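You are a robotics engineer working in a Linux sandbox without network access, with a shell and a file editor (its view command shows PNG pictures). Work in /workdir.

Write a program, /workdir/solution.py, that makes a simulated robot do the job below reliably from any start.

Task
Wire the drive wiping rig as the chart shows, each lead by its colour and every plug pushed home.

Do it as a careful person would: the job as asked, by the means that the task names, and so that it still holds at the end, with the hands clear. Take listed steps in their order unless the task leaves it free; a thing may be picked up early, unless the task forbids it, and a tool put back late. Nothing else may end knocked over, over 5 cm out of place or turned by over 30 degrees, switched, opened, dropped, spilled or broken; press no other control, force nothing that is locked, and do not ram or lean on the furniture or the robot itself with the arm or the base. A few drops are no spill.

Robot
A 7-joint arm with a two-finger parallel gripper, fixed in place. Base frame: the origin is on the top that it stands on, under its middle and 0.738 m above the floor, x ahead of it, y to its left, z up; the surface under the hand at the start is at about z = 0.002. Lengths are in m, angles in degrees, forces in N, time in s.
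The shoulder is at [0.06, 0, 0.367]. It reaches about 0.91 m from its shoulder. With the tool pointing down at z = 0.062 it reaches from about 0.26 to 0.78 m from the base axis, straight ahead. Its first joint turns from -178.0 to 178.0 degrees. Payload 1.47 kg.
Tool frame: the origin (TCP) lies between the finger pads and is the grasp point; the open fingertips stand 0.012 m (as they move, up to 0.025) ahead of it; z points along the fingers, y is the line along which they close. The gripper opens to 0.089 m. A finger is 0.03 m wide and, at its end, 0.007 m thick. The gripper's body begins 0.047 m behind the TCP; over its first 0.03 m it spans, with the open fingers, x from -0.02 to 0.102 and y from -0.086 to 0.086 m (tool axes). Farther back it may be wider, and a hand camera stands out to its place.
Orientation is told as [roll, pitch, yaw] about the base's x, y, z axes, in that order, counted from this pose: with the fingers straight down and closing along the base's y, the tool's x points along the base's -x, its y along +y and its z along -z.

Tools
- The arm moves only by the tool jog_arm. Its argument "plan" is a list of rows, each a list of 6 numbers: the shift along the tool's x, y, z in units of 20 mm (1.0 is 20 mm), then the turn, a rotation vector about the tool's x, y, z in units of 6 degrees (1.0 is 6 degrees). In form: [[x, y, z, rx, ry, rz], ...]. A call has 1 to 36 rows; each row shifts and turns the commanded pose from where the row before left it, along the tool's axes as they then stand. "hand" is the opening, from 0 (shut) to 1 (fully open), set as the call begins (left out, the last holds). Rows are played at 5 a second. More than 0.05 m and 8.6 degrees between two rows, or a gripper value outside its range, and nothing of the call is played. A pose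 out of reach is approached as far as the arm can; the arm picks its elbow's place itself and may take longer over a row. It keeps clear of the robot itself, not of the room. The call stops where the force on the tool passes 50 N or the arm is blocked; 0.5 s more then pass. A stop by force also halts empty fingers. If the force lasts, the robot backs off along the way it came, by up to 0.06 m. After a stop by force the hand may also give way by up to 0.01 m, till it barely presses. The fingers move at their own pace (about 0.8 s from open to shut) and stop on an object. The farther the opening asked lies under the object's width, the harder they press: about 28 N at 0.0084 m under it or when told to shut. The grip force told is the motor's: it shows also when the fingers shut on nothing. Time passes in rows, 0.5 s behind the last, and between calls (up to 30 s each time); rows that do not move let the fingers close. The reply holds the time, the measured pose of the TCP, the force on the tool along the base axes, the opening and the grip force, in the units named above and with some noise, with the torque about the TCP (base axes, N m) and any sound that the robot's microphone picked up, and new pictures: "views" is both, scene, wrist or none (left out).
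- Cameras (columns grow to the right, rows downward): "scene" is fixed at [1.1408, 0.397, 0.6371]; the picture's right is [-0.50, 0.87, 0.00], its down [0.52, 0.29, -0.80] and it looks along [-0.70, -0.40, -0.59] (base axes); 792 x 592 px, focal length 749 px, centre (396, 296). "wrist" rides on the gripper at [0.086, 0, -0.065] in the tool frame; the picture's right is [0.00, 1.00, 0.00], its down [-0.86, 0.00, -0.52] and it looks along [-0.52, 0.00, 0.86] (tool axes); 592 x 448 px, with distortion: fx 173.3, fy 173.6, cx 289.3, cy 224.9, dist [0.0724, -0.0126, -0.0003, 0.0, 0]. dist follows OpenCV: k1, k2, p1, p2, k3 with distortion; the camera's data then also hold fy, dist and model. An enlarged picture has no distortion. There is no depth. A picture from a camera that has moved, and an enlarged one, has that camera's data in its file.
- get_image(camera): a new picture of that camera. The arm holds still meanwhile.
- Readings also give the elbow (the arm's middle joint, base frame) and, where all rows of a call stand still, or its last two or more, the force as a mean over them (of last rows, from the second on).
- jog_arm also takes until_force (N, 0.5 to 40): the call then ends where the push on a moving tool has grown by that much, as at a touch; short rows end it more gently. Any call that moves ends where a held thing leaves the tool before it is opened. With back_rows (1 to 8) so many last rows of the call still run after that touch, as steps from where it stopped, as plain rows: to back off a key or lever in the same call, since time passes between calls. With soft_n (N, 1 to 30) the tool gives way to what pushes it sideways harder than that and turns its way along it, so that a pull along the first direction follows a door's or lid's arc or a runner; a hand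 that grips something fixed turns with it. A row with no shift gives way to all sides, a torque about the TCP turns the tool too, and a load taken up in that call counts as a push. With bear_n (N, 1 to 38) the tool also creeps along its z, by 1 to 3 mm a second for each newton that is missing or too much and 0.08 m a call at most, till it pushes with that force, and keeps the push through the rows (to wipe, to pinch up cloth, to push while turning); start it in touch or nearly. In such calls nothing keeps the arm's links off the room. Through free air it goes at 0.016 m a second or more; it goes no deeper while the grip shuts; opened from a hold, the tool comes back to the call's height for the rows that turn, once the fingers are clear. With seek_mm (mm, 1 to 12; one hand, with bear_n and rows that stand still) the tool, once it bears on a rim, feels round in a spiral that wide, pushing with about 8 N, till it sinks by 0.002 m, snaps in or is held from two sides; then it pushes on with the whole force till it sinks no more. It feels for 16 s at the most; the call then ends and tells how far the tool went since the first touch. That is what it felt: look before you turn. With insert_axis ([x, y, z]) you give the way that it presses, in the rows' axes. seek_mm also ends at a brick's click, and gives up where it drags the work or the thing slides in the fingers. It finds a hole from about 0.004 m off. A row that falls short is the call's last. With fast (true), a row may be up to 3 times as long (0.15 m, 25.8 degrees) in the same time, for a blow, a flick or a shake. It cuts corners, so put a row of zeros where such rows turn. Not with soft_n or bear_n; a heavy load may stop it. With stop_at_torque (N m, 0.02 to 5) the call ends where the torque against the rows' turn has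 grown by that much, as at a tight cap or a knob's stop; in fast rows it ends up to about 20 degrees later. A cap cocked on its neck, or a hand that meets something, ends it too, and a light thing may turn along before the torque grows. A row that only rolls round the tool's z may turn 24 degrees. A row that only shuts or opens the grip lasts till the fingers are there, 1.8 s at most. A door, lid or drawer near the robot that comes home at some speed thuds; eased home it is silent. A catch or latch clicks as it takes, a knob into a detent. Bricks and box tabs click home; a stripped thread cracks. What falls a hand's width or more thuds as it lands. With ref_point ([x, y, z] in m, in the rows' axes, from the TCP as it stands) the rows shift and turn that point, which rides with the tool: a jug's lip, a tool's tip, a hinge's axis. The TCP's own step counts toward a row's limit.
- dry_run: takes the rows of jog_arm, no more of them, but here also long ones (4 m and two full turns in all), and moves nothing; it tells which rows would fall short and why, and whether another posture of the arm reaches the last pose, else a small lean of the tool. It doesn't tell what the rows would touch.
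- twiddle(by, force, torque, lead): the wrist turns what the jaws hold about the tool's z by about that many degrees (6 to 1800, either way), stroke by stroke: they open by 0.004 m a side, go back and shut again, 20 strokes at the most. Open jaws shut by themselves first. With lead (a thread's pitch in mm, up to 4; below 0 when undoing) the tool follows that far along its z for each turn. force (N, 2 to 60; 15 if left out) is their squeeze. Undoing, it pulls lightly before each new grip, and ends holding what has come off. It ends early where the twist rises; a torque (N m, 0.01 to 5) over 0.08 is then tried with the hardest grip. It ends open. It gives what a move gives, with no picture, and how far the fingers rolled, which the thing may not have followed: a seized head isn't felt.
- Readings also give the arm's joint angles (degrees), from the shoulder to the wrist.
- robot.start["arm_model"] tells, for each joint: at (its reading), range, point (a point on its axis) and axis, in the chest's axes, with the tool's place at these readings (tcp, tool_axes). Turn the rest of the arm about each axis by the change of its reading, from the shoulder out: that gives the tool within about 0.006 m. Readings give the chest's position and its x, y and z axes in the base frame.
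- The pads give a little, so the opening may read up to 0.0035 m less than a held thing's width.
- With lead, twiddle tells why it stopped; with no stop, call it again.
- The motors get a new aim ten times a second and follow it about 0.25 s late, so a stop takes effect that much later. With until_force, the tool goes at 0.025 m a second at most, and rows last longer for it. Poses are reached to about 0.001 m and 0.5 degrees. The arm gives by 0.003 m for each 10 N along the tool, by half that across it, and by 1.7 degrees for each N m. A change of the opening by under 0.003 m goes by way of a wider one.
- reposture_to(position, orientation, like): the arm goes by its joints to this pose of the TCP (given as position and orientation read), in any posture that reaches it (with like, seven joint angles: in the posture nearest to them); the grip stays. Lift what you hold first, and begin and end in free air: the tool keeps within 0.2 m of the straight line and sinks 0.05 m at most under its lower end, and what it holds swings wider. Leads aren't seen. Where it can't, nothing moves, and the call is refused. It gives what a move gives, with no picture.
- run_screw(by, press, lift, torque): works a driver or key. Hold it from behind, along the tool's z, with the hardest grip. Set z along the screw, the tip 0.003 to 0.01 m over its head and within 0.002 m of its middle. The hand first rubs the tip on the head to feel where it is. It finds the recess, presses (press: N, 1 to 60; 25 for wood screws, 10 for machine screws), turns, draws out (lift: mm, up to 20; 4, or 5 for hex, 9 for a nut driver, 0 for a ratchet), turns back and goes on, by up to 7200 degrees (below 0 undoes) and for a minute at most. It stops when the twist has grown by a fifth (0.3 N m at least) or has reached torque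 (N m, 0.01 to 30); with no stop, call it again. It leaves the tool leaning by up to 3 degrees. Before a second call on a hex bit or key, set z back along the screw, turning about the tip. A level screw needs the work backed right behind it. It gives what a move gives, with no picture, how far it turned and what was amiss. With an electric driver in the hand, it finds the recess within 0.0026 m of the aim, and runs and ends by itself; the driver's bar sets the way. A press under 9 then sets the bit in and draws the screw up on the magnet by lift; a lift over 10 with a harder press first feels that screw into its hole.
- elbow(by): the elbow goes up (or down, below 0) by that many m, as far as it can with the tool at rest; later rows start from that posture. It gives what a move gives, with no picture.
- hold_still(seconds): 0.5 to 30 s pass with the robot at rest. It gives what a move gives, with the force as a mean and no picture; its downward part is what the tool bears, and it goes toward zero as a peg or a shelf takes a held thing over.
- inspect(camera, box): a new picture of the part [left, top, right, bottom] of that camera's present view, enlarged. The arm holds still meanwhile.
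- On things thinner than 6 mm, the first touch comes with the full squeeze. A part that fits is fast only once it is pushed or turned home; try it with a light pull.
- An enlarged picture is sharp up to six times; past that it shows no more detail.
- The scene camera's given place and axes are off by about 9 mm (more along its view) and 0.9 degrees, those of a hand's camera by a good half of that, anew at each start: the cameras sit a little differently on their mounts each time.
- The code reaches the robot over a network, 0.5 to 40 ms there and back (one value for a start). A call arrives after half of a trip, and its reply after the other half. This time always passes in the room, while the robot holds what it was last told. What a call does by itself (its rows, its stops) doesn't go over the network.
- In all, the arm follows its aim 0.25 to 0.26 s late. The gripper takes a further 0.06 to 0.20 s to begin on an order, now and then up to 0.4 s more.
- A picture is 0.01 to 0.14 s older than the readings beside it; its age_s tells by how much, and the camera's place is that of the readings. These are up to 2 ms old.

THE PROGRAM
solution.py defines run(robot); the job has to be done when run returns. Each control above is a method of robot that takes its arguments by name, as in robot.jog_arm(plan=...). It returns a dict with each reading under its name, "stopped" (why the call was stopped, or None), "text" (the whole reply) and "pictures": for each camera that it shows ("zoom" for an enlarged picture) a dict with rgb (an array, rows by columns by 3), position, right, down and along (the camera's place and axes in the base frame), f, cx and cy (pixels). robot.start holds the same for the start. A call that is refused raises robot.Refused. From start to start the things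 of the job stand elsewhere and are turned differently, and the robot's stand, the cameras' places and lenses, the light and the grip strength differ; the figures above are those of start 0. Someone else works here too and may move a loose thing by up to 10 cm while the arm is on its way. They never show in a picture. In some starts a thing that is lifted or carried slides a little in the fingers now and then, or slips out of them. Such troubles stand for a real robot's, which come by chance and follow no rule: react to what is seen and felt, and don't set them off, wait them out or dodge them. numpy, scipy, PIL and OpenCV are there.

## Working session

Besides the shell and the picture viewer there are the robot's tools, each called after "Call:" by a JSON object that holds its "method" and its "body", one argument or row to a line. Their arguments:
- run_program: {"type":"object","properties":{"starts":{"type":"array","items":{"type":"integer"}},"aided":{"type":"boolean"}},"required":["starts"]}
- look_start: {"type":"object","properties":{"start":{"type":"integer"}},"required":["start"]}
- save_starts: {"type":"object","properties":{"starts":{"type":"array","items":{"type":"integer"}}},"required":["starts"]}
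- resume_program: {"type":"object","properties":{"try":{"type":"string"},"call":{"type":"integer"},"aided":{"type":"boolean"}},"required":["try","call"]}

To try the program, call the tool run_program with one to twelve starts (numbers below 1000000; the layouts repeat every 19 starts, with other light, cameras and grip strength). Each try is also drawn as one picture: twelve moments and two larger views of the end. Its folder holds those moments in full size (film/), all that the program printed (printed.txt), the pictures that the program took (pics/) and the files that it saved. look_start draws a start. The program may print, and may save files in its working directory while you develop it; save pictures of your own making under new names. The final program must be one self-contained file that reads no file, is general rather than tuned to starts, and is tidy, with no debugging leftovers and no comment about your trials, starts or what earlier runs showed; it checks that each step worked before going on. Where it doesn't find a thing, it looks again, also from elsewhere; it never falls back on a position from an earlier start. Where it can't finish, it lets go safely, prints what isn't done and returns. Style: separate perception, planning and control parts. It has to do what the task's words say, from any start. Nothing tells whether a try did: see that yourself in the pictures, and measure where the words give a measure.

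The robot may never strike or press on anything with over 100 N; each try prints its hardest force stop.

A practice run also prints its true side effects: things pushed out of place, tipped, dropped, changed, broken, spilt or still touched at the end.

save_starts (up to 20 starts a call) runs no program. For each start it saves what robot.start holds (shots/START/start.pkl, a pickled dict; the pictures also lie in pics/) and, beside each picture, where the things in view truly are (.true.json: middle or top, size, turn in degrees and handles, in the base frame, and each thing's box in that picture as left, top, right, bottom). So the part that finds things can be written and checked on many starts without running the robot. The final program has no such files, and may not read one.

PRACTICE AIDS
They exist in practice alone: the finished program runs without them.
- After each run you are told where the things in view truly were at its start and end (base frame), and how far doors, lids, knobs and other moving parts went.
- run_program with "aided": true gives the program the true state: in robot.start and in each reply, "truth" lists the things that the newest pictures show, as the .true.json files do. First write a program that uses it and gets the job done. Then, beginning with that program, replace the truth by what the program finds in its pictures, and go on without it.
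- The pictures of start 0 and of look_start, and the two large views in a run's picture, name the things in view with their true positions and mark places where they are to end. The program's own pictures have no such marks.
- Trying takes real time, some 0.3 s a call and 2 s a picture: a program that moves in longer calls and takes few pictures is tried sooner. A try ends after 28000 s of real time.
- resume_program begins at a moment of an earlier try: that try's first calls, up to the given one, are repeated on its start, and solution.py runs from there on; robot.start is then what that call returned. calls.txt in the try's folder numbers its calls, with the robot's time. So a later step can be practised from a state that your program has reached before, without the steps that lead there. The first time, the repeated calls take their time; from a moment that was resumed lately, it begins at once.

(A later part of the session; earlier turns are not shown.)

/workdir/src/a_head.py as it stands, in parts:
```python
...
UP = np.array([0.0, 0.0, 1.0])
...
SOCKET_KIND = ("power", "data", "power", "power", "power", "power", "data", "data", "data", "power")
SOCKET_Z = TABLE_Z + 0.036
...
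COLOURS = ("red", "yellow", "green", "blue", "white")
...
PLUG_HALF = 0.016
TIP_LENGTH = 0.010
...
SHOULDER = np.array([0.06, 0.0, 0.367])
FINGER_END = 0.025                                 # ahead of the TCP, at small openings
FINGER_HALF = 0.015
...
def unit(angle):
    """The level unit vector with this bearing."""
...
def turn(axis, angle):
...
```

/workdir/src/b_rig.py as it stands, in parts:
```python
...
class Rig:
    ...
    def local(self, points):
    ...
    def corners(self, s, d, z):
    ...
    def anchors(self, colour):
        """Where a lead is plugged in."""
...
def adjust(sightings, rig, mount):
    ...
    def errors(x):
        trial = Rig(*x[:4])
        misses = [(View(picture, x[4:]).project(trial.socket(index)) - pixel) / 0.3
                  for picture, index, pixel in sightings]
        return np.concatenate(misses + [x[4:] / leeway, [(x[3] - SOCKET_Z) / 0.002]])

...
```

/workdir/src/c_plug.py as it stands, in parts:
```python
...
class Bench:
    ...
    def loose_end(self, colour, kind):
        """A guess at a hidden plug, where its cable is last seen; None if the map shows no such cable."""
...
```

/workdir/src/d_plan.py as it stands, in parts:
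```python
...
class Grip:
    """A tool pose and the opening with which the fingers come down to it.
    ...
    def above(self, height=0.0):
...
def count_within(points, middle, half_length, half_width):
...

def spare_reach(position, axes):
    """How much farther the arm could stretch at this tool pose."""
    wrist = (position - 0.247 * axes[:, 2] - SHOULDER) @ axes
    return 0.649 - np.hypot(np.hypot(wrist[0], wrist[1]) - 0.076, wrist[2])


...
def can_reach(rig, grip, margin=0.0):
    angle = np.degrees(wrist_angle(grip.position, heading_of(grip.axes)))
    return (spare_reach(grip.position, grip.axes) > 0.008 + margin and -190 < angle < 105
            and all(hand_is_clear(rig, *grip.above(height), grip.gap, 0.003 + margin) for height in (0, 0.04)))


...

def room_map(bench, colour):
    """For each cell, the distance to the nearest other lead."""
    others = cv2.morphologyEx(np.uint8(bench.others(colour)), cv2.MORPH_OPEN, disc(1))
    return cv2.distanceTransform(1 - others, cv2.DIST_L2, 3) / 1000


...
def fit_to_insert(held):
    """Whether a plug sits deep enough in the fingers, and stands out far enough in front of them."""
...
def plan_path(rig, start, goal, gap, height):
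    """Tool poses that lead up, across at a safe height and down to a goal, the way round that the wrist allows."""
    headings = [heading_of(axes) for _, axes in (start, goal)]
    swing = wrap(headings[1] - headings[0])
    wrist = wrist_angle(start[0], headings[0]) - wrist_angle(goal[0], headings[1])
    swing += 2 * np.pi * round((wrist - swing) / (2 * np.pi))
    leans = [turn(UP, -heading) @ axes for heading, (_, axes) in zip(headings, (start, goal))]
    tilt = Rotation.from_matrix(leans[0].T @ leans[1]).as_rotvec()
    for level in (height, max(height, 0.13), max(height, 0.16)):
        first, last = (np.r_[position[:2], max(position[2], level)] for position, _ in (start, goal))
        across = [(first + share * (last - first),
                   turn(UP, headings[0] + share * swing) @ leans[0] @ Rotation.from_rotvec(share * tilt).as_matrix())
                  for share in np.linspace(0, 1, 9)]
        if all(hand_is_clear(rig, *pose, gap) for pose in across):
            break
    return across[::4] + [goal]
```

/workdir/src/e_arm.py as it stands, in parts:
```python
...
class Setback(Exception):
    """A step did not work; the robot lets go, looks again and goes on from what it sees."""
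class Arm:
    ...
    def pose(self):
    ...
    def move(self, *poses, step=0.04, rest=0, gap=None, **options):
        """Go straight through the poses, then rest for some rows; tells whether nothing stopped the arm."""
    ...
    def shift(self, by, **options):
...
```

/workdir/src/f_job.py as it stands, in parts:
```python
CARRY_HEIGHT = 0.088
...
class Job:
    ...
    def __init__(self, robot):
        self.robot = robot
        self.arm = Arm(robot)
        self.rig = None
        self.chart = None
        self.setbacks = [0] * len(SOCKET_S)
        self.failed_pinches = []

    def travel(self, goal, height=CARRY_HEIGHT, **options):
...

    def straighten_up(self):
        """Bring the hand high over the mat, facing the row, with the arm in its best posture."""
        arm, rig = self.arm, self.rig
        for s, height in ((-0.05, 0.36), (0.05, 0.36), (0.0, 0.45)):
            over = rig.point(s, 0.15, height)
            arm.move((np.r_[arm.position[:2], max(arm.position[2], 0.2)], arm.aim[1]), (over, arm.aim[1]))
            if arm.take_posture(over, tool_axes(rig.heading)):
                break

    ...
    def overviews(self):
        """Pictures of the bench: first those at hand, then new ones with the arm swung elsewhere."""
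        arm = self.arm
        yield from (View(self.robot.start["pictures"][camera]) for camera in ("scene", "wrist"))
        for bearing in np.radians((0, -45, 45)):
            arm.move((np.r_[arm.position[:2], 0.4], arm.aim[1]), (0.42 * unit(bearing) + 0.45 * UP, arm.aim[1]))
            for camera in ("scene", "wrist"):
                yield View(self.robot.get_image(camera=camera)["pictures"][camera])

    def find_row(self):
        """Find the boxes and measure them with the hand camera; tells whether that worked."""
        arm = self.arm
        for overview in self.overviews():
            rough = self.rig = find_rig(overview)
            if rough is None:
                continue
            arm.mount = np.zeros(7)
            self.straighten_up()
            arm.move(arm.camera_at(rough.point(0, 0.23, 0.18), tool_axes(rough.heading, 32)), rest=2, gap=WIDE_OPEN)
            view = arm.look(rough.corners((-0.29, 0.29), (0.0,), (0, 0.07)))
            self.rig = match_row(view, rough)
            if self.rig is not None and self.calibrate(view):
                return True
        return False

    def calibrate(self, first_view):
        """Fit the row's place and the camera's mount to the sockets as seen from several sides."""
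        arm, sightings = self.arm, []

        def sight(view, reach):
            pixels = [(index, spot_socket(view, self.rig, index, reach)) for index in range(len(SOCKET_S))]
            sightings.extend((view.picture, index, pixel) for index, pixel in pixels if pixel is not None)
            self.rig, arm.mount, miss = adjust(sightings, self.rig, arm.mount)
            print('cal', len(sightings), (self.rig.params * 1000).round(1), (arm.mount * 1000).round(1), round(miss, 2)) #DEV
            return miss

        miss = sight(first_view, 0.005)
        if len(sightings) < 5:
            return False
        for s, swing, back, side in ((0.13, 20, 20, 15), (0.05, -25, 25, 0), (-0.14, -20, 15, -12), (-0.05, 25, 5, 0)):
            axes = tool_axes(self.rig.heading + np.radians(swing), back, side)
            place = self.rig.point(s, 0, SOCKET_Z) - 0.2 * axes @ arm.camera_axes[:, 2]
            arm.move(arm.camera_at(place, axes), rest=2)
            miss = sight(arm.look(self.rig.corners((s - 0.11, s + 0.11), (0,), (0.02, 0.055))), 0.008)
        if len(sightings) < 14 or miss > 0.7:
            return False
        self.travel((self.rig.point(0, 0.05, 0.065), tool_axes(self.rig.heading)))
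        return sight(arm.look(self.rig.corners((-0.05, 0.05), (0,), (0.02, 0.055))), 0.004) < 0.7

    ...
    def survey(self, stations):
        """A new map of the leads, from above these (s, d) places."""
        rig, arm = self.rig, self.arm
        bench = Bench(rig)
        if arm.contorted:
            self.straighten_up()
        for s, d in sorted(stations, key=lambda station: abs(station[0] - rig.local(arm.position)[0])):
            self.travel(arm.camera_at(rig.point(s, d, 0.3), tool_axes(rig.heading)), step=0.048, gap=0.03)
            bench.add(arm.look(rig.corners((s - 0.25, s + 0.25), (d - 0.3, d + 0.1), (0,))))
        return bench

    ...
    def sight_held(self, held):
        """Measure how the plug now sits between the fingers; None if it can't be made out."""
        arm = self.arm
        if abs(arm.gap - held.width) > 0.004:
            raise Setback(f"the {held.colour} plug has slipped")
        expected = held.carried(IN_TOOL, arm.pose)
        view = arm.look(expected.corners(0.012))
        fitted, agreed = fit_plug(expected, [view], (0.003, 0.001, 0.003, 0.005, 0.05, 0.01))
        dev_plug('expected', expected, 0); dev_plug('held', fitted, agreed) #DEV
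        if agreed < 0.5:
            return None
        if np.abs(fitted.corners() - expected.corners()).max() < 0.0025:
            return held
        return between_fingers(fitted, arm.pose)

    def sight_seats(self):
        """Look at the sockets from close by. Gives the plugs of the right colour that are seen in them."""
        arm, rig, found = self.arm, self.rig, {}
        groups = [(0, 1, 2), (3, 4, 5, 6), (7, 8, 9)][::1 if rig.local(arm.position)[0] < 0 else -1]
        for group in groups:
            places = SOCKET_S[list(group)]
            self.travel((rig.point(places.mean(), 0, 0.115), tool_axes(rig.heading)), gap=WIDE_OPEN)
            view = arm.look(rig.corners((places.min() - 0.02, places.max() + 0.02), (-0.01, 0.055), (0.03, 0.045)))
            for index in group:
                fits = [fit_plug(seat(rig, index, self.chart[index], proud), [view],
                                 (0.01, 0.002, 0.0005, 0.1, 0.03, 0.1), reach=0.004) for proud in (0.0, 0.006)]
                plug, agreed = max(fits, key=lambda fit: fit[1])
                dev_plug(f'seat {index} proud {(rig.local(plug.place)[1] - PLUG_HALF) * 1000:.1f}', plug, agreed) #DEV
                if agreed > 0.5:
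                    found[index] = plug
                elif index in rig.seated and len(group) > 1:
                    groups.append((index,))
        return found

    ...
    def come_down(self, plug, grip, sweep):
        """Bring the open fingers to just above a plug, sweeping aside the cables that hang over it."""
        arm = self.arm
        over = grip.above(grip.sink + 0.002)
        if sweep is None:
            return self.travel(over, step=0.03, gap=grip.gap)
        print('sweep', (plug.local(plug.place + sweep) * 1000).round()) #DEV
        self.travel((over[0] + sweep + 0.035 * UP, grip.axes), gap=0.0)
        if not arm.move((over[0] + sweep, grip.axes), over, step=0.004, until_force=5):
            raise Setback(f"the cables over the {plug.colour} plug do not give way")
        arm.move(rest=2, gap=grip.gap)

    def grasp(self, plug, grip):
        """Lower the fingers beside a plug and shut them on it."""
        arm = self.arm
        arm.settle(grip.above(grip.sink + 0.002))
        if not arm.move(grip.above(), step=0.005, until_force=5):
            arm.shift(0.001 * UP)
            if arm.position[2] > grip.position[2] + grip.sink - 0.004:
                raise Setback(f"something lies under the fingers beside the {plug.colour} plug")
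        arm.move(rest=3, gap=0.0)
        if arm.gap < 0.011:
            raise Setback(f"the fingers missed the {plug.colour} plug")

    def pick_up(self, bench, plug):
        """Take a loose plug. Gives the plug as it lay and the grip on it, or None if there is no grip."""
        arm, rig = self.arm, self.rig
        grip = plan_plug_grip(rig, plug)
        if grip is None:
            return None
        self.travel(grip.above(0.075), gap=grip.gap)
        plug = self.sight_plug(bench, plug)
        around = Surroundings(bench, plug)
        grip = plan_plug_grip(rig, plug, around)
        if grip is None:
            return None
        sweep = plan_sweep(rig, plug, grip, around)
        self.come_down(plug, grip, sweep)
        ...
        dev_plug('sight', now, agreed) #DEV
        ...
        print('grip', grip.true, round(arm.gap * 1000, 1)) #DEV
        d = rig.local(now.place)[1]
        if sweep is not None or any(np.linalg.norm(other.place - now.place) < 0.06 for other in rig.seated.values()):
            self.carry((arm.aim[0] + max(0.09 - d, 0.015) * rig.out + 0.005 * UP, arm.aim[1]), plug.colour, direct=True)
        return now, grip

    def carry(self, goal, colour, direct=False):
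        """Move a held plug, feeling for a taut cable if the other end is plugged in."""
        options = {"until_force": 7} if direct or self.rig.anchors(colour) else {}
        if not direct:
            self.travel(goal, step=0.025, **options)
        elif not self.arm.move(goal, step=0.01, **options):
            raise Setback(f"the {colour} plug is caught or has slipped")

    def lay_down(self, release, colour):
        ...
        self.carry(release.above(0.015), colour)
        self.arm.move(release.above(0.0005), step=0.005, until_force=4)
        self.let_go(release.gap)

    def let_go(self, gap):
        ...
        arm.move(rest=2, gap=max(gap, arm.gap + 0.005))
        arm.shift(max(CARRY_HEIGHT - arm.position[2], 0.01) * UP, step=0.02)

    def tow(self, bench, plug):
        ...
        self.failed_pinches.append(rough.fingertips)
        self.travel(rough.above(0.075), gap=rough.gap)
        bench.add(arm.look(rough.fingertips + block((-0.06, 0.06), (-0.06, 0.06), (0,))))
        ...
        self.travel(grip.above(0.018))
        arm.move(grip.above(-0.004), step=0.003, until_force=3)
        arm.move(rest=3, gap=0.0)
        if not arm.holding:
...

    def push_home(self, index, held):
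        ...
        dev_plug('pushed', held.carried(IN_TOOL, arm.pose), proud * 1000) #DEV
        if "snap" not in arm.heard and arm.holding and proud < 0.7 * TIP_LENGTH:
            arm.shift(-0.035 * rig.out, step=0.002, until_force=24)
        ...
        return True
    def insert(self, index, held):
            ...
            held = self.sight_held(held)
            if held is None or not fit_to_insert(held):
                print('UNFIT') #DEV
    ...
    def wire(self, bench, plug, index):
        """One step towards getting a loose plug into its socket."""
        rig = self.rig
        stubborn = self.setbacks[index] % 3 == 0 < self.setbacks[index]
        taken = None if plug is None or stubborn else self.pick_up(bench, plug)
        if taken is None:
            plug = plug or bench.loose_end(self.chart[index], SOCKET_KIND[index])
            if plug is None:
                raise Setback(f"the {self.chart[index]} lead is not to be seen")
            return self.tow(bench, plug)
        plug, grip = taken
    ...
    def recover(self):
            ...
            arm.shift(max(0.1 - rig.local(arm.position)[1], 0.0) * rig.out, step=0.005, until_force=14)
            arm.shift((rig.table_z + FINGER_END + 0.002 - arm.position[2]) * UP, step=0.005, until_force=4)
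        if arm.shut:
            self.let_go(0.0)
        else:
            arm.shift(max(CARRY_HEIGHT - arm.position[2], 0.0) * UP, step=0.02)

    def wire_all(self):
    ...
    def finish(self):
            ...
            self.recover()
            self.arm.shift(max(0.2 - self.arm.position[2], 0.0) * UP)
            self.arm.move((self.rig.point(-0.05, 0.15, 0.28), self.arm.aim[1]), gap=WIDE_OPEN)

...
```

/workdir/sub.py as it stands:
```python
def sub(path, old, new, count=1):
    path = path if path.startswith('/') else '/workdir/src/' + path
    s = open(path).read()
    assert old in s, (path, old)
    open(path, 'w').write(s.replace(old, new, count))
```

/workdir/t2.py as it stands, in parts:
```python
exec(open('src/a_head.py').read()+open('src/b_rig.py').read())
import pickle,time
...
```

```bash
cd /workdir && python3 - <<'EOF'
from sub import sub
sub('b_rig.py','[(x[3] - SOCKET_Z) / 0.002]','[(x[3] - SOCKET_Z) / 0.0005]')
sub('a_head.py','''FINGER_END = 0.025 ''','''ARM_FOLDED, ARM_STRETCHED = 0.137, 0.649           # from the shoulder to the wrist
FINGER_END = 0.025 ''')
p='d_plan.py'
sub(p,'''def spare_reach(position, axes):
    """How much farther the arm could stretch at this tool pose."""
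    wrist = (position - 0.247 * axes[:, 2] - SHOULDER) @ axes
    return 0.649 - np.hypot(np.hypot(wrist[0], wrist[1]) - 0.076, wrist[2])
''','''def arm_length(position, axes):
    """The distance from the shoulder to the wrist at this tool pose."""
    wrist = (position - 0.247 * axes[:, 2] - SHOULDER) @ axes
    return np.hypot(np.hypot(wrist[0], wrist[1]) - 0.076, wrist[2])


def spare_reach(position, axes):
    """How much farther the arm could stretch at this tool pose."""
    return ARM_STRETCHED - arm_length(position, axes)


def unfolded(position, axes):
    """This tool pose, moved out from the robot if the arm cannot fold up that far."""
    outward = unit(np.arctan2(position[1], position[0] - SHOULDER[0]))
    while arm_length(position, axes) < ARM_FOLDED:
        position = position + 0.002 * outward
    return position, axes
''')
sub(p,'''    return (spare_reach(grip.position, grip.axes) > 0.008 + margin and -190 < angle < 105
''','''    return (spare_reach(*grip.above()) > 0.008 + margin and arm_length(*grip.above(0.02)) > ARM_FOLDED + margin
            and -190 < angle < 105
''')
sub(p,'''        across = [(first + share * (last - first),
                   turn(UP, headings[0] + share * swing) @ leans[0] @ Rotation.from_rotvec(share * tilt).as_matrix())
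                  for share in np.linspace(0, 1, 9)]
''','''        across = [unfolded(first + share * (last - first),
                           turn(UP, headings[0] + share * swing) @ leans[0] @ turn(tilt, share))
                  for share in np.linspace(0, 1, 2 + int(max(np.linalg.norm(last - first) / 0.075, abs(swing) / 0.4)))]
''')
sub(p,'return across[::4] + [goal]','return across + [goal]')
p='f_job.py'
sub(p,'''        self.failed_pinches = []
''','''        self.failed_grasps = dict.fromkeys(COLOURS, 0)
        self.failed_pinches = []
''')
sub(p,'''    def straighten_up(self):''','''    def rise(self, height=CARRY_HEIGHT):
        """Lift the hand off whatever it stands astride, and on to a height."""
        position, axes = self.arm.aim
        if position[2] < height:
            self.arm.move((position + 0.02 * UP, axes), unfolded(np.r_[position[:2], height], axes), step=0.025)

    def straighten_up(self):''')
sub(p,'''            arm.move((np.r_[arm.position[:2], max(arm.position[2], 0.2)], arm.aim[1]), (over, arm.aim[1]))
''','''            self.rise(0.2)
            arm.move((over, arm.aim[1]))
''')
sub(p,'''            arm.move((np.r_[arm.position[:2], 0.4], arm.aim[1]), (0.42 * unit(bearing) + 0.45 * UP, arm.aim[1]))
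''','''            self.rise(0.4)
            arm.move((0.42 * unit(bearing) + 0.45 * UP, arm.aim[1]))
''')
sub(p,'''            arm.mount = np.zeros(7)
''','''            arm.mount = np.zeros(7)
            self.rise(0.36)
''')
sub(p,'''        miss = sight(first_view, 0.005)
        if len(sightings) < 5:
            return False
''','''        miss = sight(first_view, 0.005)
''')
sub(p,'''        groups = [(0, 1, 2)''','''        if arm.contorted:
            self.straighten_up()
        groups = [(0, 1, 2)''')
sub(p,'''        """Measure how the plug now sits between the fingers; None if it can't be made out."""''','''        """See whether the plug has slid between the fingers. Gives its pose in the tool's frame."""''')
sub(p,'''        if agreed < 0.5:
            return None
        if np.abs(fitted.corners() - expected.corners()).max() < 0.0025:
''','''        if agreed < 0.85 or np.abs(fitted.corners() - expected.corners()).max() < 0.0025:
''')
sub(p,'if held is None or not fit_to_insert(held):','if not fit_to_insert(held):')
sub(p,'''        self.travel((over[0] + sweep + 0.035 * UP, grip.axes), gap=0.0)''','''        self.travel(unfolded(over[0] + sweep + 0.035 * UP, grip.axes), gap=0.0)''')
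sub(p,'''        if not arm.move(grip.above(), step=0.005, until_force=5):
''','''        if not arm.move(*map(grip.above, (0.004, 0.002, 0.001, 0.0)), step=0.004, until_force=5):
''')
sub(p,'self.travel(grip.above(0.075), gap=grip.gap)','self.travel(unfolded(*grip.above(0.075)), gap=grip.gap)')
sub(p,'self.travel(rough.above(0.075), gap=rough.gap)','self.travel(unfolded(*rough.above(0.075)), gap=rough.gap)')
sub(p,'''        d = rig.local(now.place)[1]
        if sweep is not None or any(np.linalg.norm(other.place - now.place) < 0.06 for other in rig.seated.values()):
            self.carry((arm.aim[0] + max(0.09 - d, 0.015) * rig.out + 0.005 * UP, arm.aim[1]), plug.colour, direct=True)
        return now, grip

    def carry(self, goal, colour, direct=False):
        """Move a held plug, feeling for a taut cable if the other end is plugged in."""
        options = {"until_force": 7} if direct or self.rig.anchors(colour) else {}
        if not direct:
            self.travel(goal, step=0.025, **options)
        elif not self.arm.move(goal, step=0.01, **options):
            raise Setback(f"the {colour} plug is caught or has slipped")
''','''        way_out = plan_way_out(rig, now, grip, around)
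        if way_out is not None and not arm.move(grip.above(0.003), way_out, step=0.01, until_force=7):
            raise Setback(f"the {plug.colour} plug is caught or has slipped")
        return now, grip

    def carry(self, goal, colour):
        """Move a held plug, feeling for a taut cable if the other end is plugged in."""
        self.travel(goal, step=0.025, **({"until_force": 7} if self.rig.anchors(colour) else {}))
''')
sub(p,'''        self.arm.move(release.above(0.0005), step=0.005, until_force=4)
''','''        self.arm.move(*map(release.above, (0.004, 0.002, 0.001)), step=0.004, until_force=4)
''')
sub(p,'''        arm.shift(max(CARRY_HEIGHT - arm.position[2], 0.01) * UP, step=0.02)
''','''        self.rise()
''')
sub(p,'''        arm.move(grip.above(-0.004), step=0.003, until_force=3)
''','''        if arm.move(grip.above(0.003), step=0.003, until_force=4):
            arm.move(grip.above(-0.001), step=0.0006, until_force=2.5)
''')
sub(p,'proud < 0.7 * TIP_LENGTH','proud < 0.0028')
sub(p,'''        stubborn = self.setbacks[index] % 3 == 0 < self.setbacks[index]
        taken = None if plug is None or stubborn else self.pick_up(bench, plug)
        if taken is None:
            plug = plug or bench.loose_end(self.chart[index], SOCKET_KIND[index])
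            if plug is None:
                raise Setback(f"the {self.chart[index]} lead is not to be seen")
''','''        self.failed_grasps[colour] += 1
        taken = self.pick_up(bench, plug) if plug and self.failed_grasps[colour] <= 2 else None
        self.failed_grasps[colour] = 0
        if taken is None:
            plug = plug or bench.loose_end(colour, SOCKET_KIND[index])
            if plug is None:
                raise Setback(f"the {colour} lead is not to be seen")
''')
sub(p,'''        rig = self.rig
        self.failed''','''        rig, colour = self.rig, self.chart[index]
        self.failed''')
sub(p,'''            arm.shift((rig.table_z + FINGER_END + 0.002 - arm.position[2]) * UP, step=0.005, until_force=4)
        if arm.shut:
            self.let_go(0.0)
        else:
            arm.shift(max(CARRY_HEIGHT - arm.position[2], 0.0) * UP, step=0.02)
''','''            arm.shift((rig.table_z + FINGER_END + 0.003 - arm.position[2]) * UP, step=0.002, until_force=4)
        if arm.shut:
            self.let_go(0.0)
        self.rise()
''')
sub(p,'''            self.arm.shift(max(0.2 - self.arm.position[2], 0.0) * UP)
''','''            self.rise(0.2)
''')
sub(p,'if position[2] < height:','if position[2] < height - 0.005:')
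sub('d_plan.py','''def room_map(bench, colour):''','''def plan_way_out(rig, plug, grip, around):
    """If something hangs over a plug's tip: the tool pose to which to draw it back before lifting it."""
    tip = plug.place + PLUG_HALF * plug.axes[:, 0]
    if any(np.linalg.norm(seated.place - tip) < 0.06 for seated in rig.seated.values()):
        way = max(0.09 - rig.local(plug.place)[1], 0.02) * rig.out
    elif count_within(around.overhead, np.array([0.008, 0.0]), 0.022, plug.width / 2 + 0.005) > 8:
        way = -0.035 * unit(plug.heading)
    else:
        return None
    end = Grip(grip.position + way + 0.004 * UP, grip.axes, plug.width)
    return end.above() if can_reach(rig, end, -0.002) else None


def room_map(bench, colour):''')
EOF
sed -i 's/self.failed_grasps/self.grasp_tries/g' src/f_job.py; ./build.sh
```

```text
(no output)
```

Call:
{"method": "run_program", "body": {
  "starts": [26,27,28,29,30,31,32,33,34,35,36,37],
  "aided": true
}}

```text
start 26: the program ran to its end; ended at 384 s after 234 calls; force stops 0; side effects: none; picture: runs/011_start26/film.png
truly, at the start (base frame, m): green data lead middle [0.637, -0.359, 0.0]; green lead plug middle [0.578, -0.489, 0.01], turned 145.0 degrees; green lead plug middle [0.533, -0.421, 0.01], turned 144.0 degrees; yellow power lead middle [0.573, -0.417, 0.005]; yellow lead plug middle [0.462, -0.493, 0.01], turned 107.0 degrees; yellow lead plug middle [0.441, -0.42, 0.01], turned 110.0 degrees; red power lead middle [0.462, -0.372, 0.005]; red lead plug middle [0.405, -0.492, 0.01], turned 138.0 degrees; red lead plug middle [0.348, -0.441, 0.01], turned 138.0 degrees; blue data lead middle [0.449, -0.221, 0.004]; blue lead plug middle [0.393, -0.342, 0.01], turned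 139.0 degrees; blue lead plug middle [0.336, -0.292, 0.01], turned 139.0 degrees; white power lead middle [0.338, -0.116, 0.004]; white lead plug middle [0.232, -0.196, 0.01], turned 110.0 degrees; white lead plug middle [0.205, -0.125, 0.01], turned 110.0 degrees; wiring chart middle [0.108, -0.636, 0.135], turned 136.0 degrees
truly, at the end (base frame, m): green data lead middle [0.491, -0.456, 0.019]; green lead plug middle [0.426, -0.569, 0.038], turned 135.0 degrees; green lead plug middle [0.376, -0.519, 0.038], turned 136.0 degrees; yellow power lead middle [0.428, -0.424, 0.023]; yellow lead plug middle [0.457, -0.6, 0.038], turned 135.0 degrees; yellow lead plug middle [0.253, -0.396, 0.038], turned 134.0 degrees; red power lead middle [0.403, -0.376, 0.017]; red lead plug middle [0.322, -0.466, 0.038], turned 135.0 degrees; red lead plug middle [0.28, -0.423, 0.038], turned 135.0 degrees; blue data lead middle [0.345, -0.329, 0.02]; blue lead plug middle [0.349, -0.492, 0.038], turned 135.0 degrees; blue lead plug middle [0.177, -0.32, 0.038], turned 134.0 degrees; white power lead middle [0.27, -0.237, 0.018]; white lead plug middle [0.226, -0.369, 0.038], turned 136.0 degrees; white lead plug middle [0.145, -0.289, 0.038], turned 135.0 degrees; wiring chart middle [0.108, -0.636, 0.135], turned 136.0 degrees
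truly, parts that move: parts box left lid wing turns from 90 (shut) to 0 (open) degrees: 0 at the start, 0 to 0 on the way, 0 at the end; parts box right lid wing turns from 90 (shut) to 0 (open) degrees: 0 at the start, 0 to 0 on the way, 0 at the end

start 27: the program ran to its end; ended at 474 s after 274 calls; force stops 0; side effects: none; picture: runs/011_start27/film.png
truly, at the start (base frame, m): green data lead middle [0.752, 0.025, 0.005]; green lead plug middle [0.858, -0.056, 0.009], turned -144.0 degrees; green lead plug middle [0.796, -0.1, 0.01], turned -144.0 degrees; yellow power lead middle [0.643, 0.149, 0.005]; yellow lead plug middle [0.642, 0.016, 0.01], turned 163.0 degrees; yellow lead plug middle [0.57, 0.038, 0.01], turned 163.0 degrees; red power lead middle [0.507, 0.154, 0.005]; red lead plug middle [0.522, 0.022, 0.01], turned 170.0 degrees; red lead plug middle [0.447, 0.035, 0.01], turned 170.0 degrees; blue data lead middle [0.32, 0.165, 0.005]; blue lead plug middle [0.372, 0.071, 0.01], turned -143.0 degrees; blue lead plug middle [0.311, 0.026, 0.01], turned -143.0 degrees; white power lead middle [0.253, 0.233, 0.002]; white lead plug middle [0.263, 0.101, 0.01], turned 168.0 degrees; white lead plug middle [0.189, 0.116, 0.01], turned 168.0 degrees; wiring chart middle [0.441, -0.317, 0.135], turned 177.0 degrees
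truly, at the end (base frame, m): green data lead middle [0.612, 0.074, 0.019]; green lead plug middle [0.653, -0.051, 0.038], turned -180.0 degrees; green lead plug middle [0.583, -0.051, 0.038], turned -180.0 degrees; yellow power lead middle [0.553, 0.052, 0.022]; yellow lead plug middle [0.697, -0.052, 0.038], turned -179.0 degrees; yellow lead plug middle [0.409, -0.052, 0.038], turned -180.0 degrees; red power lead middle [0.469, 0.072, 0.016]; red lead plug middle [0.507, -0.052, 0.038], turned -180.0 degrees; red lead plug middle [0.447, -0.052, 0.038], turned -180.0 degrees; blue data lead middle [0.435, 0.059, 0.02]; blue lead plug middle [0.544, -0.051, 0.039], turned -177.0 degrees; blue lead plug middle [0.301, -0.051, 0.037], turned 180.0 degrees; white power lead middle [0.316, 0.073, 0.018]; white lead plug middle [0.371, -0.052, 0.038], turned -180.0 degrees; white lead plug middle [0.257, -0.052, 0.038], turned -180.0 degrees; wiring chart middle [0.441, -0.317, 0.135], turned 177.0 degrees
truly, parts that move: parts box lid flap turns from 90 (shut) to 0 (open) degrees: 0 at the start, 0 to 0 on the way, 0 at the end

start 28: the program ran to its end; ended at 428 s after 242 calls; force stops 0; side effects: none; picture: runs/011_start28/film.png
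truly, at the start (base frame, m): green data lead middle [0.809, 0.008, 0.005]; green lead plug middle [0.838, -0.122, 0.01], turned 176.0 degrees; green lead plug middle [0.762, -0.117, 0.01], turned 176.0 degrees; yellow power lead middle [0.657, 0.022, 0.005]; yellow lead plug middle [0.724, -0.093, 0.01], turned -166.0 degrees; yellow lead plug middle [0.65, -0.111, 0.01], turned -166.0 degrees; red power lead middle [0.537, 0.052, 0.005]; red lead plug middle [0.599, -0.066, 0.01], turned -169.0 degrees; red lead plug middle [0.525, -0.081, 0.01], turned -169.0 degrees; blue data lead middle [0.427, 0.108, 0.004]; blue lead plug middle [0.457, -0.022, 0.01], turned 177.0 degrees; blue lead plug middle [0.382, -0.017, 0.01], turned 177.0 degrees; white power lead middle [0.236, 0.04, 0.005]; white lead plug middle [0.265, -0.09, 0.01], turned 176.0 degrees; white lead plug middle [0.189, -0.085, 0.01], turned 176.0 degrees
truly, at the end (base frame, m): green data lead middle [0.66, -0.026, 0.019]; green lead plug middle [0.703, -0.151, 0.038], turned -180.0 degrees; green lead plug middle [0.633, -0.151, 0.038], turned 180.0 degrees; yellow power lead middle [0.602, -0.048, 0.022]; yellow lead plug middle [0.747, -0.152, 0.038], turned -180.0 degrees; yellow lead plug middle [0.459, -0.152, 0.038], turned -180.0 degrees; red power lead middle [0.522, -0.027, 0.017]; red lead plug middle [0.557, -0.152, 0.038], turned -180.0 degrees; red lead plug middle [0.497, -0.152, 0.038], turned -180.0 degrees; blue data lead middle [0.471, -0.038, 0.02]; blue lead plug middle [0.595, -0.151, 0.038], turned -180.0 degrees; blue lead plug middle [0.351, -0.151, 0.038], turned 180.0 degrees; white power lead middle [0.367, -0.026, 0.019]; white lead plug middle [0.421, -0.152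, 0.038], turned -180.0 degrees; white lead plug middle [0.307, -0.152, 0.038], turned -180.0 degrees
truly, parts that move: parts box lid flap turns from 90 (shut) to 0 (open) degrees: 0 at the start, 0 to 0 on the way, 0 at the end

start 29: the program ran to its end; ended at 400 s after 244 calls; force stops 0; side effects: none; picture: runs/011_start29/film.png
truly, at the start (base frame, m): green data lead middle [0.673, 0.206, 0.005]; green lead plug middle [0.752, 0.095, 0.01], turned -159.0 degrees; green lead plug middle [0.691, 0.083, 0.01], turned -150.0 degrees; yellow power lead middle [0.61, 0.12, 0.006]; yellow lead plug middle [0.684, 0.011, 0.01], turned -161.0 degrees; yellow lead plug middle [0.611, -0.014, 0.01], turned -163.0 degrees; red power lead middle [0.45, 0.108, 0.009]; red lead plug middle [0.55, 0.025, 0.01], turned -146.0 degrees; red lead plug middle [0.488, -0.018, 0.01], turned -146.0 degrees; blue data lead middle [0.426, 0.187, 0.005]; blue lead plug middle [0.416, 0.054, 0.01], turned 159.0 degrees; blue lead plug middle [0.346, 0.081, 0.01], turned 160.0 degrees; white power lead middle [0.3, 0.128, 0.005]; white lead plug middle [0.315, -0.004, 0.01], turned 172.0 degrees; white lead plug middle [0.24, 0.01, 0.01], turned 169.0 degrees
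truly, at the end (base frame, m): green data lead middle [0.621, 0.048, 0.025]; green lead plug middle [0.703, -0.051, 0.039], turned -178.0 degrees; green lead plug middle [0.633, -0.051, 0.038], turned -180.0 degrees; yellow power lead middle [0.606, 0.053, 0.025]; yellow lead plug middle [0.747, -0.052, 0.038], turned -179.0 degrees; yellow lead plug middle [0.459, -0.052, 0.038], turned 180.0 degrees; red power lead middle [0.526, 0.072, 0.02]; red lead plug middle [0.557, -0.051, 0.038], turned -180.0 degrees; red lead plug middle [0.497, -0.052, 0.038], turned -180.0 degrees; blue data lead middle [0.473, 0.062, 0.024]; blue lead plug middle [0.595, -0.051, 0.038], turned -180.0 degrees; blue lead plug middle [0.351, -0.051, 0.038], turned 180.0 degrees; white power lead middle [0.367, 0.074, 0.019]; white lead plug middle [0.421, -0.052, 0.038], turned -179.0 degrees; white lead plug middle [0.307, -0.052, 0.038], turned -180.0 degrees; wiring chart middle [0.461, -0.316, 0.135], turned -176.0 degrees
truly, parts that move: parts box lid flap turns from 90 (shut) to 0 (open) degrees: 0 at the start, 0 to 0 on the way, 0 at the end

start 30: the program ran to its end; ended at 491 s after 281 calls; force stops 0; side effects: none; picture: runs/011_start30/film.png
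truly, at the start (base frame, m): green data lead middle [0.565, -0.516, 0.005]; green lead plug middle [0.584, -0.647, 0.01], turned 171.0 degrees; green lead plug middle [0.509, -0.636, 0.01], turned 171.0 degrees; yellow power lead middle [0.541, -0.367, 0.006]; yellow lead plug middle [0.485, -0.487, 0.01], turned 138.0 degrees; yellow lead plug middle [0.428, -0.437, 0.01], turned 138.0 degrees; red power lead middle [0.49, -0.366, 0.005]; red lead plug middle [0.432, -0.486, 0.01], turned 138.0 degrees; red lead plug middle [0.376, -0.435, 0.01], turned 138.0 degrees; blue data lead middle [0.365, -0.28, 0.005]; blue lead plug middle [0.246, -0.341, 0.01], turned 100.0 degrees; blue lead plug middle [0.233, -0.266, 0.01], turned 100.0 degrees; white power lead middle [0.279, -0.138, 0.005]; white lead plug middle [0.186, -0.234, 0.01], turned 119.0 degrees; white lead plug middle [0.149, -0.167, 0.01], turned 119.0 degrees
truly, at the end (base frame, m): green data lead middle [0.491, -0.455, 0.021]; green lead plug middle [0.426, -0.568, 0.038], turned 135.0 degrees; green lead plug middle [0.376, -0.519, 0.038], turned 135.0 degrees; yellow power lead middle [0.428, -0.423, 0.03]; yellow lead plug middle [0.456, -0.6, 0.038], turned 136.0 degrees; yellow lead plug middle [0.253, -0.396, 0.038], turned 135.0 degrees; red power lead middle [0.367, -0.362, 0.028]; red lead plug middle [0.322, -0.465, 0.038], turned 136.0 degrees; red lead plug middle [0.28, -0.423, 0.038], turned 135.0 degrees; blue data lead middle [0.342, -0.325, 0.019]; blue lead plug middle [0.349, -0.492, 0.038], turned 136.0 degrees; blue lead plug middle [0.177, -0.32, 0.038], turned 135.0 degrees; white power lead middle [0.275, -0.241, 0.019]; white lead plug middle [0.226, -0.369, 0.038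], turned 135.0 degrees; white lead plug middle [0.145, -0.289, 0.038], turned 135.0 degrees; wiring chart middle [0.074, -0.596, 0.135], turned 138.0 degrees
truly, parts that move: parts box right lid wing turns from 90 (shut) to 0 (open) degrees: 0 at the start, 0 to 0 on the way, 0 at the end; parts box left lid wing turns from 90 (shut) to 0 (open) degrees: 0 at the start, 0 to 0 on the way, 0 at the end

start 31: the program ran to its end; ended at 407 s after 235 calls; force stops 0; side effects: none; picture: runs/011_start31/film.png
truly, at the start (base frame, m): green data lead middle [0.764, -0.003, 0.005]; green lead plug middle [0.848, -0.106, 0.01], turned -158.0 degrees; green lead plug middle [0.778, -0.135, 0.01], turned -158.0 degrees; yellow power lead middle [0.609, 0.035, 0.005]; yellow lead plug middle [0.608, -0.097, 0.01], turned 163.0 degrees; yellow lead plug middle [0.535, -0.075, 0.01], turned 163.0 degrees; red power lead middle [0.677, -0.039, 0.008]; red lead plug middle [0.686, -0.167, 0.01], turned 172.0 degrees; red lead plug middle [0.61, -0.157, 0.01], turned 172.0 degrees; blue data lead middle [0.365, -0.01, 0.005]; blue lead plug middle [0.417, -0.132, 0.01], turned -174.0 degrees; blue lead plug middle [0.341, -0.141, 0.01], turned -174.0 degrees; white power lead middle [0.243, -0.014, 0.005]; white lead plug middle [0.298, -0.135, 0.01], turned -172.0 degrees; white lead plug middle [0.223, -0.145, 0.01], turned -172.0 degrees; wiring chart middle [0.564, -0.481, 0.135], turned 179.0 degrees
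truly, at the end (base frame, m): green data lead middle [0.666, -0.076, 0.018]; green lead plug middle [0.703, -0.201, 0.038], turned -180.0 degrees; green lead plug middle [0.633, -0.201, 0.038], turned 180.0 degrees; yellow power lead middle [0.602, -0.097, 0.025]; yellow lead plug middle [0.747, -0.202, 0.038], turned -180.0 degrees; yellow lead plug middle [0.459, -0.202, 0.038], turned -180.0 degrees; red power lead middle [0.484, -0.096, 0.024]; red lead plug middle [0.557, -0.202, 0.038], turned -179.0 degrees; red lead plug middle [0.497, -0.202, 0.038], turned -180.0 degrees; blue data lead middle [0.465, -0.089, 0.019]; blue lead plug middle [0.595, -0.201, 0.038], turned -179.0 degrees; blue lead plug middle [0.351, -0.201, 0.038], turned 180.0 degrees; white power lead middle [0.369, -0.076, 0.02]; white lead plug middle [0.421, -0.202, 0.038], turned -180.0 degrees; white lead plug middle [0.307, -0.202, 0.038], turned -180.0 degrees
truly, parts that move: parts box lid flap turns from 90 (shut) to 0 (open) degrees: 0 at the start, 0 to 0 on the way, 0 at the end

start 32: the program ran to its end; ended at 426 s after 250 calls; force stops 0; side effects: none; picture: runs/011_start32/film.png
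truly, at the start (base frame, m): green data lead middle [0.617, -0.368, 0.003]; green lead plug middle [0.554, -0.485, 0.01], turned 135.0 degrees; green lead plug middle [0.5, -0.432, 0.01], turned 135.0 degrees; yellow power lead middle [0.485, -0.406, 0.005]; yellow lead plug middle [0.43, -0.527, 0.01], turned 139.0 degrees; yellow lead plug middle [0.372, -0.477, 0.01], turned 139.0 degrees; red power lead middle [0.377, -0.283, 0.005]; red lead plug middle [0.352, -0.414, 0.01], turned 152.0 degrees; red lead plug middle [0.284, -0.378, 0.01], turned 152.0 degrees; blue data lead middle [0.31, -0.207, 0.005]; blue lead plug middle [0.261, -0.331, 0.01], turned 142.0 degrees; blue lead plug middle [0.202, -0.285, 0.01], turned 142.0 degrees; white power lead middle [0.257, -0.117, 0.005]; white lead plug middle [0.189, -0.232, 0.01], turned 133.0 degrees; white lead plug middle [0.138, -0.177, 0.01], turned 133.0 degrees
truly, at the end (base frame, m): green data lead middle [0.478, -0.446, 0.018]; green lead plug middle [0.426, -0.569, 0.038], turned 135.0 degrees; green lead plug middle [0.376, -0.519, 0.038], turned 135.0 degrees; yellow power lead middle [0.429, -0.424, 0.025]; yellow lead plug middle [0.456, -0.6, 0.038], turned 136.0 degrees; yellow lead plug middle [0.253, -0.396, 0.038], turned 135.0 degrees; red power lead middle [0.382, -0.35, 0.017]; red lead plug middle [0.322, -0.466, 0.038], turned 135.0 degrees; red lead plug middle [0.28, -0.423, 0.038], turned 135.0 degrees; blue data lead middle [0.338, -0.322, 0.021]; blue lead plug middle [0.349, -0.492, 0.038], turned 136.0 degrees; blue lead plug middle [0.177, -0.32, 0.038], turned 134.0 degrees; white power lead middle [0.275, -0.241, 0.02]; white lead plug middle [0.226, -0.369, 0.038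], turned 136.0 degrees; white lead plug middle [0.145, -0.289, 0.038], turned 135.0 degrees; wiring chart middle [0.13, -0.648, 0.135], turned 133.0 degrees
truly, parts that move: parts box left lid wing turns from 90 (shut) to 0 (open) degrees: 0 at the start, 0 to 0 on the way, 0 at the end; parts box right lid wing turns from 90 (shut) to 0 (open) degrees: 0 at the start, 0 to 0 on the way, 0 at the end

start 33: the program ran to its end; ended at 519 s after 318 calls; force stops 0; side effects: none; picture: runs/011_start33/film.png
truly, at the start (base frame, m): green data lead middle [0.777, -0.015, 0.005]; green lead plug middle [0.882, -0.097, 0.01], turned -144.0 degrees; green lead plug middle [0.82, -0.141, 0.01], turned -144.0 degrees; yellow power lead middle [0.643, 0.067, 0.006]; yellow lead plug middle [0.693, -0.055, 0.01], turned -173.0 degrees; yellow lead plug middle [0.617, -0.063, 0.01], turned -176.0 degrees; red power lead middle [0.544, 0.085, 0.006]; red lead plug middle [0.562, -0.046, 0.01], turned 176.0 degrees; red lead plug middle [0.487, -0.036, 0.01], turned 172.0 degrees; blue data lead middle [0.336, 0.11, 0.005]; blue lead plug middle [0.434, 0.021, 0.01], turned -149.0 degrees; blue lead plug middle [0.369, -0.018, 0.01], turned -149.0 degrees; white power lead middle [0.236, 0.163, 0.005]; white lead plug middle [0.298, 0.047, 0.01], turned -173.0 degrees; white lead plug middle [0.215, 0.028, 0.01], turned -175.0 degrees
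truly, at the end (base frame, m): green data lead middle [0.632, 0.005, 0.017]; green lead plug middle [0.633, -0.101, 0.038], turned -179.0 degrees; green lead plug middle [0.703, -0.101, 0.038], turned -180.0 degrees; yellow power lead middle [0.591, -0.006, 0.021]; yellow lead plug middle [0.747, -0.102, 0.038], turned -180.0 degrees; yellow lead plug middle [0.459, -0.102, 0.038], turned 180.0 degrees; red power lead middle [0.534, 0.023, 0.017]; red lead plug middle [0.557, -0.102, 0.038], turned -180.0 degrees; red lead plug middle [0.497, -0.102, 0.038], turned -180.0 degrees; blue data lead middle [0.469, 0.012, 0.02]; blue lead plug middle [0.595, -0.101, 0.037], turned -179.0 degrees; blue lead plug middle [0.351, -0.101, 0.038], turned 180.0 degrees; white power lead middle [0.361, 0.024, 0.019]; white lead plug middle [0.421, -0.102, 0.038], turned -180.0 degrees; white lead plug middle [0.307, -0.102, 0.038], turned -180.0 degrees; wiring chart middle [0.52, -0.366, 0.135], turned -177.0 degrees

start 34: the program ran to its end; ended at 384 s after 216 calls; force stops 0; side effects: none; picture: runs/011_start34/film.png
truly, at the start (base frame, m): green data lead middle [0.462, 0.526, 0.004]; green lead plug middle [0.592, 0.534, 0.01], turned -100.0 degrees; green lead plug middle [0.579, 0.459, 0.01], turned -101.0 degrees; yellow power lead middle [0.425, 0.46, 0.007]; yellow lead plug middle [0.552, 0.419, 0.01], turned -123.0 degrees; yellow lead plug middle [0.508, 0.357, 0.01], turned -124.0 degrees; red power lead middle [0.453, 0.385, 0.007]; red lead plug middle [0.569, 0.319, 0.01], turned -137.0 degrees; red lead plug middle [0.514, 0.267, 0.01], turned -136.0 degrees; blue data lead middle [0.332, 0.416, 0.006]; blue lead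 plug middle [0.421, 0.318, 0.01], turned -151.0 degrees; blue lead plug middle [0.354, 0.284, 0.01], turned -154.0 degrees; white power lead middle [0.137, 0.173, 0.005]; white lead plug middle [0.263, 0.128, 0.01], turned -126.0 degrees; white lead plug middle [0.218, 0.067, 0.01], turned -126.0 degrees
truly, at the end (base frame, m): green data lead middle [0.527, 0.42, 0.018]; green lead plug middle [0.639, 0.355, 0.037], turned -135.0 degrees; green lead plug middle [0.59, 0.305, 0.038], turned -135.0 degrees; yellow power lead middle [0.489, 0.347, 0.023]; yellow lead plug middle [0.671, 0.385, 0.038], turned -134.0 degrees; yellow lead plug middle [0.467, 0.182, 0.038], turned -135.0 degrees; red power lead middle [0.411, 0.285, 0.018]; red lead plug middle [0.536, 0.251, 0.038], turned -135.0 degrees; red lead plug middle [0.494, 0.209, 0.037], turned -134.0 degrees; blue data lead middle [0.392, 0.266, 0.023]; blue lead plug middle [0.563, 0.278, 0.038], turned -134.0 degrees; blue lead plug middle [0.391, 0.106, 0.038], turned -136.0 degrees; white power lead middle [0.315, 0.207, 0.019]; white lead plug middle [0.44, 0.155, 0.038], turned -135.0 degrees; white lead plug middle [0.36, 0.074, 0.038], turned -135.0 degrees
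truly, parts that move: parts box lid flap turns from 90 (shut) to 0 (open) degrees: 0 at the start, 0 to 0 on the way, 0 at the end

start 35: the program ran to its end; ended at 427 s after 249 calls; force stops 0; side effects: none; picture: runs/011_start35/film.png
truly, at the start (base frame, m): green data lead middle [0.793, 0.107, 0.005]; green lead plug middle [0.842, -0.017, 0.01], turned -175.0 degrees; green lead plug middle [0.766, -0.024, 0.01], turned -175.0 degrees; yellow power lead middle [0.669, 0.077, 0.005]; yellow lead plug middle [0.694, -0.054, 0.01], turned 174.0 degrees; yellow lead plug middle [0.618, -0.046, 0.01], turned 174.0 degrees; red power lead middle [0.519, 0.125, 0.005]; red lead plug middle [0.565, -0.001, 0.01], turned -176.0 degrees; red lead plug middle [0.489, -0.005, 0.01], turned -176.0 degrees; blue data lead middle [0.382, 0.073, 0.005]; blue lead plug middle [0.432, -0.05, 0.01], turned -175.0 degrees; blue lead plug middle [0.356, -0.057, 0.01], turned -174.0 degrees; white power lead middle [0.343, 0.064, 0.006]; white lead plug middle [0.307, -0.068, 0.01], turned 151.0 degrees; white lead plug middle [0.245, -0.021, 0.01], turned 149.0 degrees; wiring chart middle [0.493, -0.357, 0.135], turned 180.0 degrees
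truly, at the end (base frame, m): green data lead middle [0.656, 0.024, 0.021]; green lead plug middle [0.703, -0.101, 0.038], turned -180.0 degrees; green lead plug middle [0.633, -0.101, 0.038], turned -180.0 degrees; yellow power lead middle [0.607, -0.001, 0.021]; yellow lead plug middle [0.747, -0.102, 0.038], turned -179.0 degrees; yellow lead plug middle [0.459, -0.102, 0.038], turned 179.0 degrees; red power lead middle [0.533, 0.023, 0.016]; red lead plug middle [0.557, -0.102, 0.038], turned -180.0 degrees; red lead plug middle [0.497, -0.102, 0.038], turned -180.0 degrees; blue data lead middle [0.484, 0.004, 0.019]; blue lead plug middle [0.595, -0.101, 0.038], turned -179.0 degrees; blue lead plug middle [0.352, -0.101, 0.038], turned 179.0 degrees; white power lead middle [0.389, 0.017, 0.019]; white lead plug middle [0.421, -0.102, 0.038], turned -180.0 degrees; white lead plug middle [0.307, -0.102, 0.038], turned -180.0 degrees; wiring chart middle [0.493, -0.357, 0.135], turned 180.0 degrees

start 36: the program ran to its end; ended at 394 s after 229 calls; force stops 0; side effects: none; picture: runs/011_start36/film.png
truly, at the start (base frame, m): green data lead middle [0.788, 0.051, 0.004]; green lead plug middle [0.817, -0.079, 0.01], turned 176.0 degrees; green lead plug middle [0.741, -0.073, 0.01], turned 176.0 degrees; yellow power lead middle [0.657, -0.028, 0.005]; yellow lead plug middle [0.723, -0.143, 0.01], turned -167.0 degrees; yellow lead plug middle [0.649, -0.16, 0.01], turned -167.0 degrees; red power lead middle [0.514, 0.034, 0.005]; red lead plug middle [0.591, -0.079, 0.01], turned -163.0 degrees; red lead plug middle [0.517, -0.095, 0.01], turned -162.0 degrees; blue data lead middle [0.419, 0.041, 0.005]; blue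 lead plug middle [0.437, -0.092, 0.01], turned 174.0 degrees; blue lead plug middle [0.363, -0.078, 0.01], turned 170.0 degrees; white power lead middle [0.215, -0.054, 0.005]; white lead plug middle [0.289, -0.165, 0.01], turned -163.0 degrees; white lead plug middle [0.216, -0.187, 0.01], turned -163.0 degrees
truly, at the end (base frame, m): green data lead middle [0.66, -0.076, 0.019]; green lead plug middle [0.703, -0.201, 0.038], turned -180.0 degrees; green lead plug middle [0.633, -0.201, 0.037], turned -180.0 degrees; yellow power lead middle [0.603, -0.098, 0.022]; yellow lead plug middle [0.747, -0.202, 0.038], turned -179.0 degrees; yellow lead plug middle [0.459, -0.202, 0.038], turned -180.0 degrees; red power lead middle [0.53, -0.077, 0.017]; red lead plug middle [0.557, -0.202, 0.038], turned -180.0 degrees; red lead plug middle [0.497, -0.202, 0.038], turned -180.0 degrees; blue data lead middle [0.472, -0.088, 0.019]; blue lead plug middle [0.595, -0.201, 0.038], turned -179.0 degrees; blue lead plug middle [0.351, -0.201, 0.038], turned 179.0 degrees; white power lead middle [0.369, -0.076, 0.019]; white lead plug middle [0.421, -0.202, 0.038], turned -180.0 degrees; white lead plug middle [0.307, -0.202, 0.038], turned -180.0 degrees
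truly, parts that move: parts box lid flap turns from 90 (shut) to 0 (open) degrees: 0 at the start, 0 to 0 on the way, 0 at the end

start 37: the program ran to its end; ended at 400 s after 235 calls; force stops 0; side effects: none; picture: runs/011_start37/film.png
truly, at the start (base frame, m): green data lead middle [0.755, 0.096, 0.005]; green lead plug middle [0.812, -0.024, 0.01], turned -170.0 degrees; green lead plug middle [0.737, -0.035, 0.01], turned -173.0 degrees; yellow power lead middle [0.636, 0.146, 0.006]; yellow lead plug middle [0.662, 0.014, 0.01], turned 176.0 degrees; yellow lead plug middle [0.591, 0.024, 0.01], turned 173.0 degrees; red power lead middle [0.587, 0.091, 0.005]; red lead plug middle [0.604, -0.041, 0.01], turned 171.0 degrees; red lead plug middle [0.529, -0.029, 0.01], turned 171.0 degrees; blue data lead middle [0.394, 0.071, 0.005]; blue lead plug middle [0.414, -0.061, 0.01], turned 171.0 degrees; blue lead plug middle [0.339, -0.05, 0.01], turned 171.0 degrees; white power lead middle [0.344, 0.142, 0.006]; white lead plug middle [0.387, 0.014, 0.01], turned -177.0 degrees; white lead plug middle [0.311, 0.015, 0.01], turned -180.0 degrees
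truly, at the end (base frame, m): green data lead middle [0.659, 0.024, 0.02]; green lead plug middle [0.703, -0.101, 0.038], turned -180.0 degrees; green lead plug middle [0.633, -0.101, 0.038], turned -180.0 degrees; yellow power lead middle [0.597, 0.002, 0.02]; yellow lead plug middle [0.747, -0.102, 0.038], turned -178.0 degrees; yellow lead plug middle [0.459, -0.102, 0.038], turned 180.0 degrees; red power lead middle [0.522, 0.023, 0.017]; red lead plug middle [0.557, -0.102, 0.038], turned -180.0 degrees; red lead plug middle [0.497, -0.102, 0.038], turned -180.0 degrees; blue data lead middle [0.47, 0.012, 0.022]; blue lead plug middle [0.595, -0.101, 0.038], turned -180.0 degrees; blue lead plug middle [0.351, -0.101, 0.038], turned 180.0 degrees; white power lead middle [0.358, 0.024, 0.019]; white lead plug middle [0.421, -0.102, 0.038], turned -179.0 degrees; white lead plug middle [0.307, -0.102, 0.038], turned -180.0 degrees; wiring chart middle [0.503, -0.368, 0.135], turned -176.0 degrees
```

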